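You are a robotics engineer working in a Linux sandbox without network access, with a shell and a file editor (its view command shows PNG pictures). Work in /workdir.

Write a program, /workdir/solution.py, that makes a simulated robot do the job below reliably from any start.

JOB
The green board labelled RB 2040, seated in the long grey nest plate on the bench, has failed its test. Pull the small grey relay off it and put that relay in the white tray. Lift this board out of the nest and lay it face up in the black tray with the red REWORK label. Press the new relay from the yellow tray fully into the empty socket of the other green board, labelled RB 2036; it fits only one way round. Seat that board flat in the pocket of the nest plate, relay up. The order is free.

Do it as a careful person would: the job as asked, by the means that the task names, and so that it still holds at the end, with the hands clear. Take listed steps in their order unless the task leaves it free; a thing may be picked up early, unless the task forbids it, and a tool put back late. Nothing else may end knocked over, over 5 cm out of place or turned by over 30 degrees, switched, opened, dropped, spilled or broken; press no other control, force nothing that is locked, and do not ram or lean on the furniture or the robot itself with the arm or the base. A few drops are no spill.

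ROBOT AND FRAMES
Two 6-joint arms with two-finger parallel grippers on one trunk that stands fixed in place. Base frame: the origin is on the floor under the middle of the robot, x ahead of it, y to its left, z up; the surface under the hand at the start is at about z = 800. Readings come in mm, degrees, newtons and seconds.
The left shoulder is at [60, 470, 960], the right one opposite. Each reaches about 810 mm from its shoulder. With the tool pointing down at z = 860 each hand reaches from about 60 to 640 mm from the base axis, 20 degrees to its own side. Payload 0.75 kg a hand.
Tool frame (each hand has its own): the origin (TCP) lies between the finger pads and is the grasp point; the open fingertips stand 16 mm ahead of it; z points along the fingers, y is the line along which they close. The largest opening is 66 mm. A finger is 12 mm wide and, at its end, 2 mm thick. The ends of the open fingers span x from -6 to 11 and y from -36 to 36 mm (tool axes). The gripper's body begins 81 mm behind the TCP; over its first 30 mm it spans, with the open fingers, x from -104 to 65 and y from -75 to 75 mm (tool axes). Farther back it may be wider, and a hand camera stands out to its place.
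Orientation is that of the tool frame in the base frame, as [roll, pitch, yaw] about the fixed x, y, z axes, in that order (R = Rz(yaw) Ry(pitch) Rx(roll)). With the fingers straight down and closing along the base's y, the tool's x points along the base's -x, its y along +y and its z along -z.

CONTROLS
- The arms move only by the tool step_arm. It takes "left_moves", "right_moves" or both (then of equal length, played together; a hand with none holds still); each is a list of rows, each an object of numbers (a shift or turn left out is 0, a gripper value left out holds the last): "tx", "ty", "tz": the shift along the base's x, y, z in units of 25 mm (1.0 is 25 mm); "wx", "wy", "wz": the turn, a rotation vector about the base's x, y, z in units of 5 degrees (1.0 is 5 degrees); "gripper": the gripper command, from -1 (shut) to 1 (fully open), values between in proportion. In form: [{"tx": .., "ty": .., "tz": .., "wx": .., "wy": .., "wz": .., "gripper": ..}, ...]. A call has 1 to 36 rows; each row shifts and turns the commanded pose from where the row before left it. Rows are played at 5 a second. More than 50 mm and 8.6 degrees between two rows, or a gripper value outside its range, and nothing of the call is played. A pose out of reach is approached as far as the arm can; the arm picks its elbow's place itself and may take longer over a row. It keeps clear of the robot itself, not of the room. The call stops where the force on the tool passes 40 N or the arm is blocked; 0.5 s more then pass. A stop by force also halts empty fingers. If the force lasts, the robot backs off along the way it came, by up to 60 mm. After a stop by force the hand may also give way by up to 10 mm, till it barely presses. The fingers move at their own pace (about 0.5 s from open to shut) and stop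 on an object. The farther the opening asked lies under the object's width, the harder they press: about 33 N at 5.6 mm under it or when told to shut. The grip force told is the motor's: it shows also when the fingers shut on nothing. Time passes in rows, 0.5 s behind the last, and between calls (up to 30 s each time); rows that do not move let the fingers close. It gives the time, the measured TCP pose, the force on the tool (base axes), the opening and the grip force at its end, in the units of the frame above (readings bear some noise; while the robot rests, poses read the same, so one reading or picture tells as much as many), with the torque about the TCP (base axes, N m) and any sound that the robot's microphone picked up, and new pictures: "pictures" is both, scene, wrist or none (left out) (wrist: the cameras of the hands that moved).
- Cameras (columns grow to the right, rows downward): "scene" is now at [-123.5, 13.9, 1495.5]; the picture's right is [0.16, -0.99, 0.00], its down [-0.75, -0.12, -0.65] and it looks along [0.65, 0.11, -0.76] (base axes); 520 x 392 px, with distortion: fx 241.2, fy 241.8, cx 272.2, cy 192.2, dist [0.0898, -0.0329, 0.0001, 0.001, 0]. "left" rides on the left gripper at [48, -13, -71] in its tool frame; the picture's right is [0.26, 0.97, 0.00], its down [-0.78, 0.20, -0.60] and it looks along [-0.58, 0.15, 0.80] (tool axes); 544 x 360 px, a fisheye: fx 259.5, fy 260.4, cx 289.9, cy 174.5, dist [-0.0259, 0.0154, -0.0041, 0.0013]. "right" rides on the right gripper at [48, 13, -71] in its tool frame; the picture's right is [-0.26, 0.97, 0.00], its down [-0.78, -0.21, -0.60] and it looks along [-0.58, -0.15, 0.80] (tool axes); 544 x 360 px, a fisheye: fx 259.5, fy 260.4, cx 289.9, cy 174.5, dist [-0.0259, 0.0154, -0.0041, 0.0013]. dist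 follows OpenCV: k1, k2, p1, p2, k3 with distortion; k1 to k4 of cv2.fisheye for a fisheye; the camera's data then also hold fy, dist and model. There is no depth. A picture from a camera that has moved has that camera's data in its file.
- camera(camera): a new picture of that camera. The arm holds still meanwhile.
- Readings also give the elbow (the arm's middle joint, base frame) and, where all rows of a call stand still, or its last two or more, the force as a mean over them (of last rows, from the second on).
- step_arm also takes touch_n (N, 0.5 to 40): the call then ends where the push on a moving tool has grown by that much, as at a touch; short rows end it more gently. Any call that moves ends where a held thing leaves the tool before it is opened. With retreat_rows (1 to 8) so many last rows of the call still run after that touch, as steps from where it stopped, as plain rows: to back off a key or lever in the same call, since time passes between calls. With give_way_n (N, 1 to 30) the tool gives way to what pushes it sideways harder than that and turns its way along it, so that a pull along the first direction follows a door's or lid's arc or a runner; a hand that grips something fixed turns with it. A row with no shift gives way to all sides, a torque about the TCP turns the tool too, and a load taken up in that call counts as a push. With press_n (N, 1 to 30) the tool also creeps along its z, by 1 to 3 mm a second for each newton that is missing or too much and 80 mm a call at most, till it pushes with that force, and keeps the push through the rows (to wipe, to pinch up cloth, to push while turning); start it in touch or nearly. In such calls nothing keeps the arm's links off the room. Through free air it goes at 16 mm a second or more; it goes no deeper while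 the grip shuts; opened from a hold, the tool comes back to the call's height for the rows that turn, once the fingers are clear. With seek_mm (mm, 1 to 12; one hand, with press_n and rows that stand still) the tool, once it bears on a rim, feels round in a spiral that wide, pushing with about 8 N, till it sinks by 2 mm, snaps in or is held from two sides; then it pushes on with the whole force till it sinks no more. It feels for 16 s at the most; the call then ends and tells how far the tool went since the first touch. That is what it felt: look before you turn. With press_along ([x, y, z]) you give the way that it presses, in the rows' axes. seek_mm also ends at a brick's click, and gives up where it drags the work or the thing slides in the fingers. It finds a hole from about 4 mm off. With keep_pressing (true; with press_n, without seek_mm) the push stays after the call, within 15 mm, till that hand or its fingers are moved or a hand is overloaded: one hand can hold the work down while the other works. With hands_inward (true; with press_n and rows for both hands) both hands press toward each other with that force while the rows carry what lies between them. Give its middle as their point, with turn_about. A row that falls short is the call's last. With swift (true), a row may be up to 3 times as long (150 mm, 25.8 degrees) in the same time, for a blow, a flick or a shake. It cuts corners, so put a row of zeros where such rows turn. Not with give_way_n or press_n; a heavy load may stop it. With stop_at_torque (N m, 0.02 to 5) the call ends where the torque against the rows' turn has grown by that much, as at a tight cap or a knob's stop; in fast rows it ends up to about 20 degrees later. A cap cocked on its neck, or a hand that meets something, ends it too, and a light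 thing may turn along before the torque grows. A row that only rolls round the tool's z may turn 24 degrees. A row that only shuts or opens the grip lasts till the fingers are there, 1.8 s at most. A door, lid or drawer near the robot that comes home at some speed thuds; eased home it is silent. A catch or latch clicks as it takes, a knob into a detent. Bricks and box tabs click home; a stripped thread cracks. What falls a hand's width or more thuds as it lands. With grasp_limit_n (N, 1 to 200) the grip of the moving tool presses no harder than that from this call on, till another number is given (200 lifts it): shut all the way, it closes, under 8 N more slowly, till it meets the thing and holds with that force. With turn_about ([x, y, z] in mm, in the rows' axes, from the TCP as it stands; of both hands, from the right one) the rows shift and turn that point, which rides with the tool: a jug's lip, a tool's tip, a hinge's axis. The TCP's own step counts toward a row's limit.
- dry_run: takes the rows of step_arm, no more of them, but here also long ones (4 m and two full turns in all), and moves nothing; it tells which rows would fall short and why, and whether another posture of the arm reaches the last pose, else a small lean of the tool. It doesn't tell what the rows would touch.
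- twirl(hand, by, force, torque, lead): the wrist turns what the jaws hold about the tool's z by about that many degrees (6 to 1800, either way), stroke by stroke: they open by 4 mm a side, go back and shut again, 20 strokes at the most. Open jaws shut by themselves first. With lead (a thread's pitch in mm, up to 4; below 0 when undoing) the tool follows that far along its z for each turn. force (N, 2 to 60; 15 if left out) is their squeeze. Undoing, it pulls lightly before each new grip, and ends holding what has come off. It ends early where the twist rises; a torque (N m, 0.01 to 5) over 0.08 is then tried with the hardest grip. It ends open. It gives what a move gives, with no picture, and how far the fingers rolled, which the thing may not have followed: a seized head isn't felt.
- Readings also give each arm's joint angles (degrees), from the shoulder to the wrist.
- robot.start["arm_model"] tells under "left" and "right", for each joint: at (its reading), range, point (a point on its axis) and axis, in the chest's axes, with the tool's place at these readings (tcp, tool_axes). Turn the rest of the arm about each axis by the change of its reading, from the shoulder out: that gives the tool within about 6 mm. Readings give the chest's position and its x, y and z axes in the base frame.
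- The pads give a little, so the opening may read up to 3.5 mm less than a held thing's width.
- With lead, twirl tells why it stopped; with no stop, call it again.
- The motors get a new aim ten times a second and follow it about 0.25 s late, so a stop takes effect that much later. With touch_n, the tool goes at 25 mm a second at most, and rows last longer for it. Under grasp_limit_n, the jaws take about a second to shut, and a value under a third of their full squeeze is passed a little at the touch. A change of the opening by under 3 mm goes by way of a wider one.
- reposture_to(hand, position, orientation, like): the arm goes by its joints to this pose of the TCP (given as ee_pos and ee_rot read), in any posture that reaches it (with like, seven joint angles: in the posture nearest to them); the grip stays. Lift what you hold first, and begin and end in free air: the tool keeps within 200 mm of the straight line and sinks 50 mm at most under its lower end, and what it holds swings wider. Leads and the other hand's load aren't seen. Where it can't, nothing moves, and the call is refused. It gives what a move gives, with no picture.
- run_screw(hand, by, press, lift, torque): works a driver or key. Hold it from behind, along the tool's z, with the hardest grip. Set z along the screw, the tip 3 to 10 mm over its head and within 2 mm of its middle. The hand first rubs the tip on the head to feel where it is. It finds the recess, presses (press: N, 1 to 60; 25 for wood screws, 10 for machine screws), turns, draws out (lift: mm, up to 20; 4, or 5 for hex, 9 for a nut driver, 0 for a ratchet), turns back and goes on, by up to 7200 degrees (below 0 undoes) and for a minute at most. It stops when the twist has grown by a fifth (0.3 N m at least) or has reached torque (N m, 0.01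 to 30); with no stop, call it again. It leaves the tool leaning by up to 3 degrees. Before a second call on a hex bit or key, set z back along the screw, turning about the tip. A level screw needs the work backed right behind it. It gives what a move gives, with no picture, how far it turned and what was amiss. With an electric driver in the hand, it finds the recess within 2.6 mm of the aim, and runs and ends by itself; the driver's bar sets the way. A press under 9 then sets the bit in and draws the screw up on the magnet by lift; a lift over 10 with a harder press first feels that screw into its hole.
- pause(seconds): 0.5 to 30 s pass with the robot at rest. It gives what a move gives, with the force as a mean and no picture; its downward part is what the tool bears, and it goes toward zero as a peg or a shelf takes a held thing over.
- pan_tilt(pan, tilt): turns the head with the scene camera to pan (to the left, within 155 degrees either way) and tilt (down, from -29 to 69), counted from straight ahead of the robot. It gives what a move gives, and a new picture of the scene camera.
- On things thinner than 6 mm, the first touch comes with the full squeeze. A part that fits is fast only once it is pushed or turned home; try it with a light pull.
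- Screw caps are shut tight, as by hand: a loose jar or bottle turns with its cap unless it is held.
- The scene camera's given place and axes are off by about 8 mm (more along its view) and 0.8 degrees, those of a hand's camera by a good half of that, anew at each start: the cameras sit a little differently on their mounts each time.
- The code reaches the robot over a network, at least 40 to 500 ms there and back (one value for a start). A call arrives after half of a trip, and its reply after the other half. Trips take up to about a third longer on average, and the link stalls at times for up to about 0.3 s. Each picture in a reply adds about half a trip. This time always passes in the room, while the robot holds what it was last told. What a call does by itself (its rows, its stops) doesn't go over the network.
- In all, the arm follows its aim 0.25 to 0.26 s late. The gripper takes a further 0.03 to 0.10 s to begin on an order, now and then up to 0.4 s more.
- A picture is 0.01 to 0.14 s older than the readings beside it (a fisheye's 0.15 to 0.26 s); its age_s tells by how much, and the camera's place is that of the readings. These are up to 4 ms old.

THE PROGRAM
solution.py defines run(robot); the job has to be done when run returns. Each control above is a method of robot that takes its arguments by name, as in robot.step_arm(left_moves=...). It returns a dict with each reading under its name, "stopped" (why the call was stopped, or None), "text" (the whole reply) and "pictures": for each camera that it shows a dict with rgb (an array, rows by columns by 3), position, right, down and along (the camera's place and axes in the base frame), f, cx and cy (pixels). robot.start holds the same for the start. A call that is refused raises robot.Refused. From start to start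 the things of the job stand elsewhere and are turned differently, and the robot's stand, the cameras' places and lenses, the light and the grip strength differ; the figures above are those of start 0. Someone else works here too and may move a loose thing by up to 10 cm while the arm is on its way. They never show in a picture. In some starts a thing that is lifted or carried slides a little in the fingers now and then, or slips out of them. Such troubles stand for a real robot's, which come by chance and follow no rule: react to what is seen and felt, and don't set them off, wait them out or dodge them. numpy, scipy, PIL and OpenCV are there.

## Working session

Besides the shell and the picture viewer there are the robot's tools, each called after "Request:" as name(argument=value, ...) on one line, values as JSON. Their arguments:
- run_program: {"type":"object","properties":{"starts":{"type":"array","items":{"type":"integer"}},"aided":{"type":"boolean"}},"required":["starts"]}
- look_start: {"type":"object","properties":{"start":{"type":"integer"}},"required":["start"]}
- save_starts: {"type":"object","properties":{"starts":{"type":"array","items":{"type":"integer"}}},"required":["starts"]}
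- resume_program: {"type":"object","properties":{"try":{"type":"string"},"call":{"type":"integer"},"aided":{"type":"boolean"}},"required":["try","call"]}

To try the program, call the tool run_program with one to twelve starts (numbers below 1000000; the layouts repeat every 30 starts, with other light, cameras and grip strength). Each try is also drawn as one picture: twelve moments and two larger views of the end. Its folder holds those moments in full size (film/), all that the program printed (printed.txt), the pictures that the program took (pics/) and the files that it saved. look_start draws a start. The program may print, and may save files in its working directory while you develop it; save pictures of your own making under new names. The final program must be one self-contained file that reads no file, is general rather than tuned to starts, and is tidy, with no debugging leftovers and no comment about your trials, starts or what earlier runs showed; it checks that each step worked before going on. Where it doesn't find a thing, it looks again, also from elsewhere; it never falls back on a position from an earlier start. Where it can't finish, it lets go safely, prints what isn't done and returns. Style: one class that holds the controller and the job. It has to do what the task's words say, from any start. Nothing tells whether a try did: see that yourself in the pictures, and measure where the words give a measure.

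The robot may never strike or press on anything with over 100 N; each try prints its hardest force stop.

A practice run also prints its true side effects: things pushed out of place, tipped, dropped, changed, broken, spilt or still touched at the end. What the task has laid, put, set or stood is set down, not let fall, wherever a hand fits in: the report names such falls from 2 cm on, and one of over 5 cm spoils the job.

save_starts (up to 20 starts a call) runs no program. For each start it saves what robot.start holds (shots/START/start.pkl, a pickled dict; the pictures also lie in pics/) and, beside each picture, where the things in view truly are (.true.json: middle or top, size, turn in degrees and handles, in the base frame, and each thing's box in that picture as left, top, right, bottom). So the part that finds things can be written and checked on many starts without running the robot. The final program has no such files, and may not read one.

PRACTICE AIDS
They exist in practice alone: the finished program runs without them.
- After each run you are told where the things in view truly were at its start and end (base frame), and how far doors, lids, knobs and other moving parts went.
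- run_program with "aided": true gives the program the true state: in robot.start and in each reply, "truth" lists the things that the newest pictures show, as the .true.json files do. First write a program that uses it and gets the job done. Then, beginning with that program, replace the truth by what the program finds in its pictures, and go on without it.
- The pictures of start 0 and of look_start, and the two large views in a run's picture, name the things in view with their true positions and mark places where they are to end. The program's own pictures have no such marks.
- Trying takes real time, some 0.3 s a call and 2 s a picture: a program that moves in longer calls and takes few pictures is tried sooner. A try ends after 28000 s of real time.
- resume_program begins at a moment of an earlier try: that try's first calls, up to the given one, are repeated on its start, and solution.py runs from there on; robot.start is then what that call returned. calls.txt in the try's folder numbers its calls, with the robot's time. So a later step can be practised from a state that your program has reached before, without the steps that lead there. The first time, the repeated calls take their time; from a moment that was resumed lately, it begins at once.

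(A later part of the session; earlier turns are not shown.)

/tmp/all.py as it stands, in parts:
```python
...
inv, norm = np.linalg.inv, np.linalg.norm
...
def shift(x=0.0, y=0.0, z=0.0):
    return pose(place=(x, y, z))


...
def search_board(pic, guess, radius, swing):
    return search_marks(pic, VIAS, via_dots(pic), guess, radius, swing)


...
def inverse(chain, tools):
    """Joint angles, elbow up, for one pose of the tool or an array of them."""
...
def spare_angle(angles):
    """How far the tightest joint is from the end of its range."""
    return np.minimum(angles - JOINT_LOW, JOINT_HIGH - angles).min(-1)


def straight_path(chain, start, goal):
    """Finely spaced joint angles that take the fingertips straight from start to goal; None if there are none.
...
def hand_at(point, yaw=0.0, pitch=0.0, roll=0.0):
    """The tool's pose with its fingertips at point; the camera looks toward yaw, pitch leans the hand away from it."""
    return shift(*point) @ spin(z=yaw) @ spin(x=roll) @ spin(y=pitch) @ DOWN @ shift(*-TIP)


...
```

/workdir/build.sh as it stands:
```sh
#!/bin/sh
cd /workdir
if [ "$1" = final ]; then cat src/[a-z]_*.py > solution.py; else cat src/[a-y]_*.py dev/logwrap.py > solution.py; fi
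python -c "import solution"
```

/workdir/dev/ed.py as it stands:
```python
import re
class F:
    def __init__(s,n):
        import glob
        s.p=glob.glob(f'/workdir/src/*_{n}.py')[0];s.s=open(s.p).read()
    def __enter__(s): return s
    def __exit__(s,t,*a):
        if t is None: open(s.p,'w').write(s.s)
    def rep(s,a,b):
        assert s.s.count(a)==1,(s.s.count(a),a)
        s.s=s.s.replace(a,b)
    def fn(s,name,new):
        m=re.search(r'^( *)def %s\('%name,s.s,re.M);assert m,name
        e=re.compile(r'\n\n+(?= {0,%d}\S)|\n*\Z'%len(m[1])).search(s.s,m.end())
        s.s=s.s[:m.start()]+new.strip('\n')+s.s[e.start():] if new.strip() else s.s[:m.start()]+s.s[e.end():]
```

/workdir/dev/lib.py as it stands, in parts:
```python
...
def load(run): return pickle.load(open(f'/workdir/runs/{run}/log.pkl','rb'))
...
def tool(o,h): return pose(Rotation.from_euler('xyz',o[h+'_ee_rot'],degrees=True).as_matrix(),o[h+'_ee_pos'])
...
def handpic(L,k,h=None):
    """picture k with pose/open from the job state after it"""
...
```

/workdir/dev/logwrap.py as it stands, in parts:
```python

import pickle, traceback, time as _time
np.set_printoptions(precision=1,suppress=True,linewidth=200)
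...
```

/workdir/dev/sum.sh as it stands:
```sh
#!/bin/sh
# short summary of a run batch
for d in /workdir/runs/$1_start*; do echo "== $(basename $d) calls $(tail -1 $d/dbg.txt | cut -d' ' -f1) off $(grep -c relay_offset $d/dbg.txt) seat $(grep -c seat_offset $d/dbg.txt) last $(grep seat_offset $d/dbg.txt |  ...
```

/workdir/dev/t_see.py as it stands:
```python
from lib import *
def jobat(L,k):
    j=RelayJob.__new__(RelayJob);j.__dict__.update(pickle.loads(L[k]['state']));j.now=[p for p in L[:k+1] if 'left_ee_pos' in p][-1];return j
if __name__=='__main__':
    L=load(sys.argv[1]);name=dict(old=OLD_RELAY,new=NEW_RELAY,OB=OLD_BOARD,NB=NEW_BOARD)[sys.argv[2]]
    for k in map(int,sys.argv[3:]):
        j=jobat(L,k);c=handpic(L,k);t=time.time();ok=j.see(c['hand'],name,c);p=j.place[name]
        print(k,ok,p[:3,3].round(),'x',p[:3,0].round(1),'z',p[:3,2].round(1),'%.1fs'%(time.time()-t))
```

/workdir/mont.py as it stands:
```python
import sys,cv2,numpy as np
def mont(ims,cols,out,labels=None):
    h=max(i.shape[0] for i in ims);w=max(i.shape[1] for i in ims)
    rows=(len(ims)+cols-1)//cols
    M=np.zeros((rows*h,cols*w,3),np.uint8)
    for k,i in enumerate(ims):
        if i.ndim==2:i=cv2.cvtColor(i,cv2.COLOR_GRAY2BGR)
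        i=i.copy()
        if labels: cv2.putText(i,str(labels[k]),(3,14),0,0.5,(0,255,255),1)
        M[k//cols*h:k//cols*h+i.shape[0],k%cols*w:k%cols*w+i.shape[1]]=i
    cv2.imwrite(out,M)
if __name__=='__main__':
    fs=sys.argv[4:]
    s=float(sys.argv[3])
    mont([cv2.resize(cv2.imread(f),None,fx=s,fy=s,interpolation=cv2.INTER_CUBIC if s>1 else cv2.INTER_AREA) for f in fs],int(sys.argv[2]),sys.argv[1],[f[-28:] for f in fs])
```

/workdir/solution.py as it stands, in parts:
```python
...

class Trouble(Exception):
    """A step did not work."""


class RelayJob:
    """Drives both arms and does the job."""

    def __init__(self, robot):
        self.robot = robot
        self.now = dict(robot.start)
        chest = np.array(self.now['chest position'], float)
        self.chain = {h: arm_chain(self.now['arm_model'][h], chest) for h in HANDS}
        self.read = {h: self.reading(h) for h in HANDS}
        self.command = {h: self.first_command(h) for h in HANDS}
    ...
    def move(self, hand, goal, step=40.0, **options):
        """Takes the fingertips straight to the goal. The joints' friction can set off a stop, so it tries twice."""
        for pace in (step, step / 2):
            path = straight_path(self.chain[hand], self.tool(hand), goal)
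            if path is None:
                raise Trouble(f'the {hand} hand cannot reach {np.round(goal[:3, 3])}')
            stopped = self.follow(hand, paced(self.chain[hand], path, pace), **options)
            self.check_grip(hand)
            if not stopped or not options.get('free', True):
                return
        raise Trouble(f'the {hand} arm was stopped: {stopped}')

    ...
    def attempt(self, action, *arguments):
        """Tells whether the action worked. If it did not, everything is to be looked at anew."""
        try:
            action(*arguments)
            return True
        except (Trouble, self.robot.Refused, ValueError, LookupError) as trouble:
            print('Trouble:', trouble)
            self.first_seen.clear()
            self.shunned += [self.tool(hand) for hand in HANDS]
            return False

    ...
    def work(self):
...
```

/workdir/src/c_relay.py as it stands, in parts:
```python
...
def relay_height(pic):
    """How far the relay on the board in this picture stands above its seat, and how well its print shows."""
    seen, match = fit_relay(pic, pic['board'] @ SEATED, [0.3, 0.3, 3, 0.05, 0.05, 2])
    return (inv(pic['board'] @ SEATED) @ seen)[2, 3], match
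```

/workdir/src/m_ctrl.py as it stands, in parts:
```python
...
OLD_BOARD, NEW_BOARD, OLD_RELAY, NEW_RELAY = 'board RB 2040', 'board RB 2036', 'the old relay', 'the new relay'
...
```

```bash
cd /workdir && cp -r src old/src_024 && dev/sum.sh 024; cat dev/t_height2.py; grep -n TROUBLE -B14 -A14 runs/024_start67/dbg.txt | cut -c1-190
```

```text
== 024_start60 calls 156 off 4 seat 6 last  (1.1,-1.1,0.0 y0.0 t0.1) 
== 024_start61 calls 162 off 4 seat 8 last  (-0.8,0.8,-0.2 y0.1 t0.1) 
== 024_start62 calls 172 off 4 seat 6 last  (-0.6,-0.3,-0.0 y-0.1 t0.2) 
== 024_start63 calls 157 off 4 seat 6 last  (0.1,-0.2,0.0 y-0.2 t0.2) 
== 024_start64 calls 158 off 4 seat 6 last  (-1.0,-1.1,0.2 y0.1 t0.1) 
== 024_start65 calls 168 off 4 seat 9 last  (0.9,0.3,0.1 y-0.3 t0.3) 
== 024_start66 calls 164 off 4 seat 6 last  (-1.1,-1.0,0.1 y-0.1 t0.2) 
== 024_start67 calls 179 off 4 seat 6 last  (-0.0,-0.7,-0.0 y-0.0 t0.1) 
63 TROUBLE move the left hand cannot reach [322. 217. 870.]
from lib import *
D=pickle.load(open('hset.pkl','rb'));R=[]
for run,k,n,c,cnt in D:
    h,m=relay_height(c);e=inv(c['board']@SEATED)[:3,3]
    R.append((h,m))
    if m>0.6 and (abs(h)>0.85 or m<0.9): print(run,k,n,cnt,'h %.2f m %.2f'%(h,m),'dist %.0f slant %.0f'%(norm(e),np.degrees(np.arccos(e[2]/norm(e)))))
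R=np.array(R);g=R[:,1]>0.8;print(g.sum(),R[g,0].mean(),R[g,0].std(),'empty max',R[~g,1].max())
73-57    TRUE OB 314 -63 810 91 0
74-57    TRUE relay 313 -46 831 92 2
75-57 NOTE heard pop
76-57 move left H(307.5,-56.7,839.6 y1 p-40 r0) 2.50 ->  [ 0.6  0.3 -4.3  0.5  0.3 -0.1] F [ 1 -9 -3]
77-58 see_load left ->  (311.8,-74.1,824.9 y90.8 t0.7) H(17.7,3.7,10.7 y-90 p-40 r0) 27.00
78-60 move right H(346.4,-62.9,829.9 y-29 p26 r0) 5 ->  [ 0.4 -1.1 -0.4 -0.1 -0.1  0.2] F [ 8  6 -2]
79-61    TRUE relay 313 -46 833 92 2
80-61 move right H(429.6,-72.1,876.7 y-29 p25 r-0) 15 ->  [ 0.1 -1.4  1.1 -0.3 -0.   0. ] F [12 10  4]
81-62 travel right H(250.0,-450.0,1000.0 y0 p0 r0) ->  [-1.2  1.4 -0.1  0.5 -0.4  0.1] F [ 2  1 -5]
82-62 locate the old relay ->  
83-62 locate the old relay ->  
84-62 plan_carry the old relay .. -> left H(-0.3,-0.3,-3.2 y-90 p-40 r0) (322.2,209.7,816.0 y-0.0 t0.0) True 
85-63    TRUE relay 314 -45 846 92 2
86-63 move left H(308.6,-56.5,855.8 y1 p-40 r0) 8 ->  [ 0.4  1.2 -5.5  0.5  0.1  0.1] F [ 0  0 -4]
87:63 TROUBLE move the left hand cannot reach [322. 217. 870.]
88-64    TRUE relay 315 -45 839 92 2
89-64 move left H(309.0,-55.3,842.8 y0 p-40 r1) 8 ->  [ 0.7  0.5  0.3 -0.  -0.   0.3] F [  2 -14   1]
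90-65    TRUE relay 323 70 838 91 2
91-65 move left H(320.3,59.7,842.8 y0 p-40 r0) 20 ->  [ 0.6 -0.9 -0.1 -0.2  0.1  0.1] F [  3 -13  -3]
92-66 see_load left ->  (323.0,59.2,845.0 y92.3 t1.3) H(-0.2,1.9,-2.0 y-92 p-39 r-0) 27.00
93-67    TRUE relay 322 71 817 89 3
94-67 move left H(318.7,58.9,820.0 y-2 p-39 r-0) 8 ->  [ 1.8  1.5  1.6 -0.1 -0.2 -0. ] F [ 1 -8 -1]
95-68    TRUE relay 322 69 806 88 2
96-68 move left H(318.7,58.9,806.0 y-2 p-39 r-0) 3 ->  [ 1.1 -0.4  4.7  0.3 -0.8 -0.6] F [-2  6  3]
97-68 set_aside left ->  
98-70    TRUE relay 322 69 806 88 0
99-71 move left H(318.8,58.9,830.3 y-3 p-39 r1) 5 ->  [ 0.5 -0.8  2.  -0.2 -0.3 -0.1] F [ 2  0 -2]
100-72 move left H(319.2,58.0,862.3 y-3 p-39 r0) 15 ->  [-0.3  0.7  0.8  0.1 -0.   0.1] F [ 0  3 -3]
101-72 let_go left ->  
```

```bash
cd /workdir/dev && cat t_height.py; sed -n 1,60p lib.py; python - <<'EOF'
import pickle
L=pickle.load(open('/workdir/runs/024_start67/log.pkl','rb'))
print(L[0]['arm_model']['left']['range'], L[0]['arm_model']['left']['at'])
EOF
```

```text
from lib import *
from t_see import jobat
import re
D=[]
for run in sorted(os.listdir('/workdir/runs')):
    if run[:3] not in sys.argv[1:]:continue
    L=load(run)
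    for l in open(f'/workdir/runs/{run}/dbg.txt'):
        m=re.match(r'(\d+) see (left|right) (OB|NB)  -> True',l)
        if m and 'locate' in L[int(m[1])]['stack']:
            k=int(m[1]);c=handpic(L,k,m[2]);st=c.pop('st');n=dict(OB=OLD_BOARD,NB=NEW_BOARD)[m[3]]
            c['board'],cnt=search_board(c,inv(c['pose'])@st['place'][n],10,5)
            D.append((run,k,m[3],c,cnt))
pickle.dump(D,open('hset.pkl','wb'));print(len(D))
import os;os.environ['OPENBLAS_NUM_THREADS']='1'
import glob,pickle,sys,json,time
sys.path.insert(0,'/workdir')
from mont import mont
_s=''.join(open(_f).read() for _f in sorted(glob.glob('/workdir/src/[a-y]_*.py')));open('/tmp/all.py','w').write(_s);exec(compile(_s,'/tmp/all.py','exec'))
np.set_printoptions(precision=2,suppress=True,linewidth=200)
def load(run): return pickle.load(open(f'/workdir/runs/{run}/log.pkl','rb'))
def gam(im,g=0.65): return (255*(np.clip(im,0,255)/255.)**g).astype('uint8')
def bgr(im): return np.ascontiguousarray(im[...,::-1])
def campose(c): return pose(np.c_[c['right'],c['down'],c['along']],c['position'])
def tool(o,h): return pose(Rotation.from_euler('xyz',o[h+'_ee_rot'],degrees=True).as_matrix(),o[h+'_ee_pos'])
def ortho(M): return pose(Rotation.from_matrix(M[:3,:3]).as_matrix(),M[:3,3])
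def up(c,s=2,g=0.65): return cv2.resize(bgr(gam(c['rgb'],g)),None,fx=s,fy=s,interpolation=cv2.INTER_CUBIC)
def dots(im,uv,s=2,col=(0,0,255),r=1):
    for u in np.reshape(uv,(-1,2)):cv2.circle(im,tuple(np.round((u+.5)*s-.5).astype(int).tolist()),r,col,-1)
def rect(c,M,x0,x1,y0,y1,res,z=0,img=None):
    X,Y=np.meshgrid(np.arange(x0,x1+1e-6,res),np.arange(y1,y0-1e-6,-res))
    return sample(c['rgb'] if img is None else img,project(c,apply(M,np.stack([X,Y,X*0+z],-1))),cv2.INTER_CUBIC)
def plot(series,title='',W=750,H=230):
    im=np.full((H,W,3),255,np.uint8);lo=min(np.nanmin(s) for s in series);hi=max(np.nanmax(s) for s in series)+1e-6
    st=10**np.floor(np.log10((hi-lo)/2));st*=[1,2,5][int((hi-lo)/st>8)+int((hi-lo)/st>16)]
    Y=lambda v:int(H-10-(v-lo)/(hi-lo)*(H-20));n=max(len(s) for s in series);X=lambda i:int(45+i*(W-50)/n)
    for v in np.arange(np.ceil(lo/st)*st,hi,st):cv2.line(im,(45,Y(v)),(W,Y(v)),(220,220,220));cv2.putText(im,'%g'%round(v,3),(0,Y(v)+4),0,.4,(0,0,0))
    for i in range(0,n,10):cv2.line(im,(X(i),0),(X(i),H),(230,230,230))
    for s,c in zip(series,[(200,0,0),(0,0,220),(0,150,0),(0,150,200),(150,0,150),(0,0,0)]):cv2.polylines(im,[np.array([(X(i),Y(v)) for i,v in enumerate(s)])],False,c,1,cv2.LINE_AA)
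    cv2.putText(im,title,(50,14),0,.5,(0,0,0));return im
def handpic(L,k,h=None):
    """picture k with pose/open from the job state after it"""
    o=L[k];h=h or [x for x in HANDS if x in o['pictures']][0];st=pickle.loads(L[min(k+1,len(L)-1)]['state'])
    c=dict(o['pictures'][h]);prev=[p for p in L[:k+1] if h+'_ee_pos' in p][-1]
    if h not in st['mount']: return None
    ch=st['chain'][h];read=given_pose(c)@inv(mean_pose(st['given'][h]))
    c['pose']=forward(ch,inverse(ch,read)+st['offsets'][h])[0]@st['mount'][h];c['open']=open_view(c,st['mount'][h],prev[h+'_finger_gap']);c['st']=st;c['hand']=h
    return c
[[-175.0, 175.0], [-104.0, 70.0], [0.0, 0.0], [2.0, 178.0], [-175.0, 175.0], [-105.0, 126.0], [-175.0, 175.0]] [22.03, -25.81, 0.0, 112.92, -0.04, 93.39, 21.92]
```

```bash
cd /workdir/dev && cat > t_height3.py <<'EOF'
from lib import *
import re
for run in sorted(os.listdir('/workdir/runs')):
    if run[:3] not in sys.argv[1:]:continue
    L=load(run);out={}
    for l in open(f'/workdir/runs/{run}/dbg.txt'):
        m=re.match(r'(\d+) see (left|right) (NB)  -> True',l)
        if m and 'examine' in L[int(m[1])]['stack']:
            k=int(m[1]);c=handpic(L,k,m[2]);st=c.pop('st')
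            c['board'],cnt=search_board(c,inv(c['pose'])@st['place'][NEW_BOARD],10,5)
            h,mm=relay_height(c)
            if mm>0.6: out.setdefault('nest' if 'lies_in_pocket' in L[k]['stack'] else 'bench',[]).append('%.2f(%.2f)'%(h,mm))
    print(run,out)
EOF
python t_height3.py 024; python - <<'EOF'
import sys; sys.path.insert(0,'/workdir/dev')
from lib import *
L=load('024_start67'); st=pickle.loads(L[64]['state']); ch=st['chain']['left']
a=hand_at((308.6,-56.5,855.8),1,-40); b=hand_at((321.9,209.4,855.8),-90,-40)
print(inverse(ch,a),inverse(ch,b))
for dz in (0,-5.5):
    p=straight_path(ch,shift(0.4,1.2,dz)@a,b)
    print(dz, None if p is None else (p.min(0),p.max(0),abs(np.diff(p,axis=0)).max()))
EOF
```

```text
024_start60 {'bench': ['0.42(0.99)', '0.30(0.98)', '0.35(0.99)'], 'nest': ['0.35(0.99)', '0.11(0.98)', '-0.00(0.98)']}
024_start61 {'bench': ['0.04(0.99)', '0.32(0.97)', '0.22(0.98)'], 'nest': ['0.22(0.98)', '0.14(0.99)', '0.19(0.98)']}
024_start62 {'bench': ['-0.34(0.98)', '0.31(0.99)', '0.19(0.97)'], 'nest': ['0.33(0.99)', '-0.24(0.99)', '0.05(0.98)']}
024_start63 {'bench': ['0.26(0.98)', '0.12(0.96)', '-0.06(0.98)'], 'nest': ['-0.05(0.98)', '-0.05(0.97)', '0.09(0.95)']}
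024_start64 {'bench': ['0.39(0.99)', '0.14(0.98)', '0.52(0.98)'], 'nest': ['0.50(0.98)', '0.33(0.99)', '-0.19(0.97)']}
024_start65 {'bench': ['-0.17(0.97)', '0.10(0.98)', '0.05(0.98)'], 'nest': ['-0.03(0.98)', '0.11(0.97)', '0.07(0.96)']}
024_start66 {'bench': ['-4.59(0.60)', '0.87(0.99)', '-0.27(0.98)', '0.59(0.99)'], 'nest': ['0.34(0.99)', '0.21(0.98)', '0.15(0.98)']}
024_start67 {'bench': ['0.05(0.97)', '-0.26(0.98)', '0.14(0.98)'], 'nest': ['-0.05(0.97)', '0.05(0.98)', '0.06(0.94)']}
[-77.99  57.57  52.05  42.84  68.11 -94.83] [-25.44  18.   121.35 -63.49  40.44 114.91]
0 None
-5.5 None
```

```bash
cd /workdir && diff -r src old/src_024 && cat > /tmp/e3.py <<'EOF'
import sys; sys.path.insert(0,'dev')
from ed import F
with F('arm') as f:
    f.rep('def straight_path(chain, start, goal):','def straight_path(chain, start, goal, slacks=(1,)):')
    f.rep('''It may go either way round, and early or late."""''','''It may go either way round, and early or late.
    The joints may pass the ends of their ranges by the least of the slacks that will do."""''')
    f.rep('    for yaw in (swing, swing - np.copysign(360, swing)):','    for slack, yaw in product(slacks, (swing, swing - np.copysign(360, swing))):')
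    f.rep('spare_angle(ends[0])) - 1 and','spare_angle(ends[0])) - slack and')
with F('ctrl') as f:
    f.rep('path = straight_path(self.chain[hand], self.tool(hand), goal)','path = straight_path(self.chain[hand], self.tool(hand), goal, slacks=(1, 4))')
EOF
python /tmp/e3.py && python - <<'EOF'
import sys; sys.path.insert(0,'/workdir/dev')
from lib import *
L=load('024_start67'); st=pickle.loads(L[64]['state']); ch=st['chain']['left']
a=hand_at((308.6,-56.5,855.8),1,-40); b=hand_at((321.9,209.4,855.8),-90,-40)
for dz in (0,-5.5):
    p=straight_path(ch,shift(0.4,1.2,dz)@a,b,(1,4))
    print(dz, None if p is None else (p.min(0),p.max(0),abs(np.diff(p,axis=0)).max()))
print(inverse(ch,tool(L[0],'left')), L[0]['left_joint angles'])
EOF
```

```text
0 (array([-77.93,  18.  ,  52.52, -64.86,  10.84, -94.94]), array([-25.44,  57.32, 121.35,  48.99,  67.91, 114.91]), np.float64(24.99170205250791))
-5.5 (array([-77.93,  18.  ,  52.78, -65.16,  10.12, -95.46]), array([-25.44,  57.77, 121.35,  49.79,  67.39, 114.91]), np.float64(26.276696794482746))
[-22.01 -14.64 101.7    0.04  93.38 -21.91] [22.0, -25.8, 0.0, 112.9, 0.0, 93.4, 21.9]
```

```bash
cd /workdir && cat > /tmp/e4.py <<'EOF'
import sys,glob; sys.path.insert(0,'dev')
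from ed import F
with F('ctrl') as f:
    f.rep('''class Trouble(Exception):
    """A step did not work."""


''','')
    f.rep('"""Drives both arms and does the job."""','"""Drives both arms and does the job. A step that does not work raises RuntimeError and is tried again."""')
with F('geom') as f:
    f.rep('import re\n','''"""Swaps a failed relay board in its test nest for a newly fitted one.

The head's camera finds the trays and boards roughly. The hands' cameras then measure boards, relays and the nest by
their marks, which also calibrates the arms. One hand holds the old board down while the other pulls its relay.
"""
import re
''')
with F('job') as f:
    f.rep('except (Trouble, self.robot.Refused,','except (RuntimeError, self.robot.Refused,')
for p in glob.glob('src/*.py'):
    s=open(p).read().replace('raise Trouble(','raise RuntimeError(');open(p,'w').write(s)
s=open('dev/logwrap.py').read().replace('import pickle, traceback','Trouble=RuntimeError\nimport pickle, traceback');open('dev/logwrap.py','w').write(s)
s=open('dev/lib.py').read().replace('def load(run)','Trouble=RuntimeError\ndef load(run)');open('dev/lib.py','w').write(s)
EOF
python /tmp/e4.py && ./build.sh final && awk 'length>120 {print FNR": "$0}' solution.py; grep -n "Trouble\|truth\|open(\|pickle\|^class \|print(" solution.py; wc solution.py; cp -r src old/src_025; cp solution.py old/final_025.py
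```

```text
763:class RelayJob:
1640:            print('Trouble:', trouble)
1689:            print('Done:' if name in self.finished else 'Not done:', what)
 1693 10618 86928 solution.py
```

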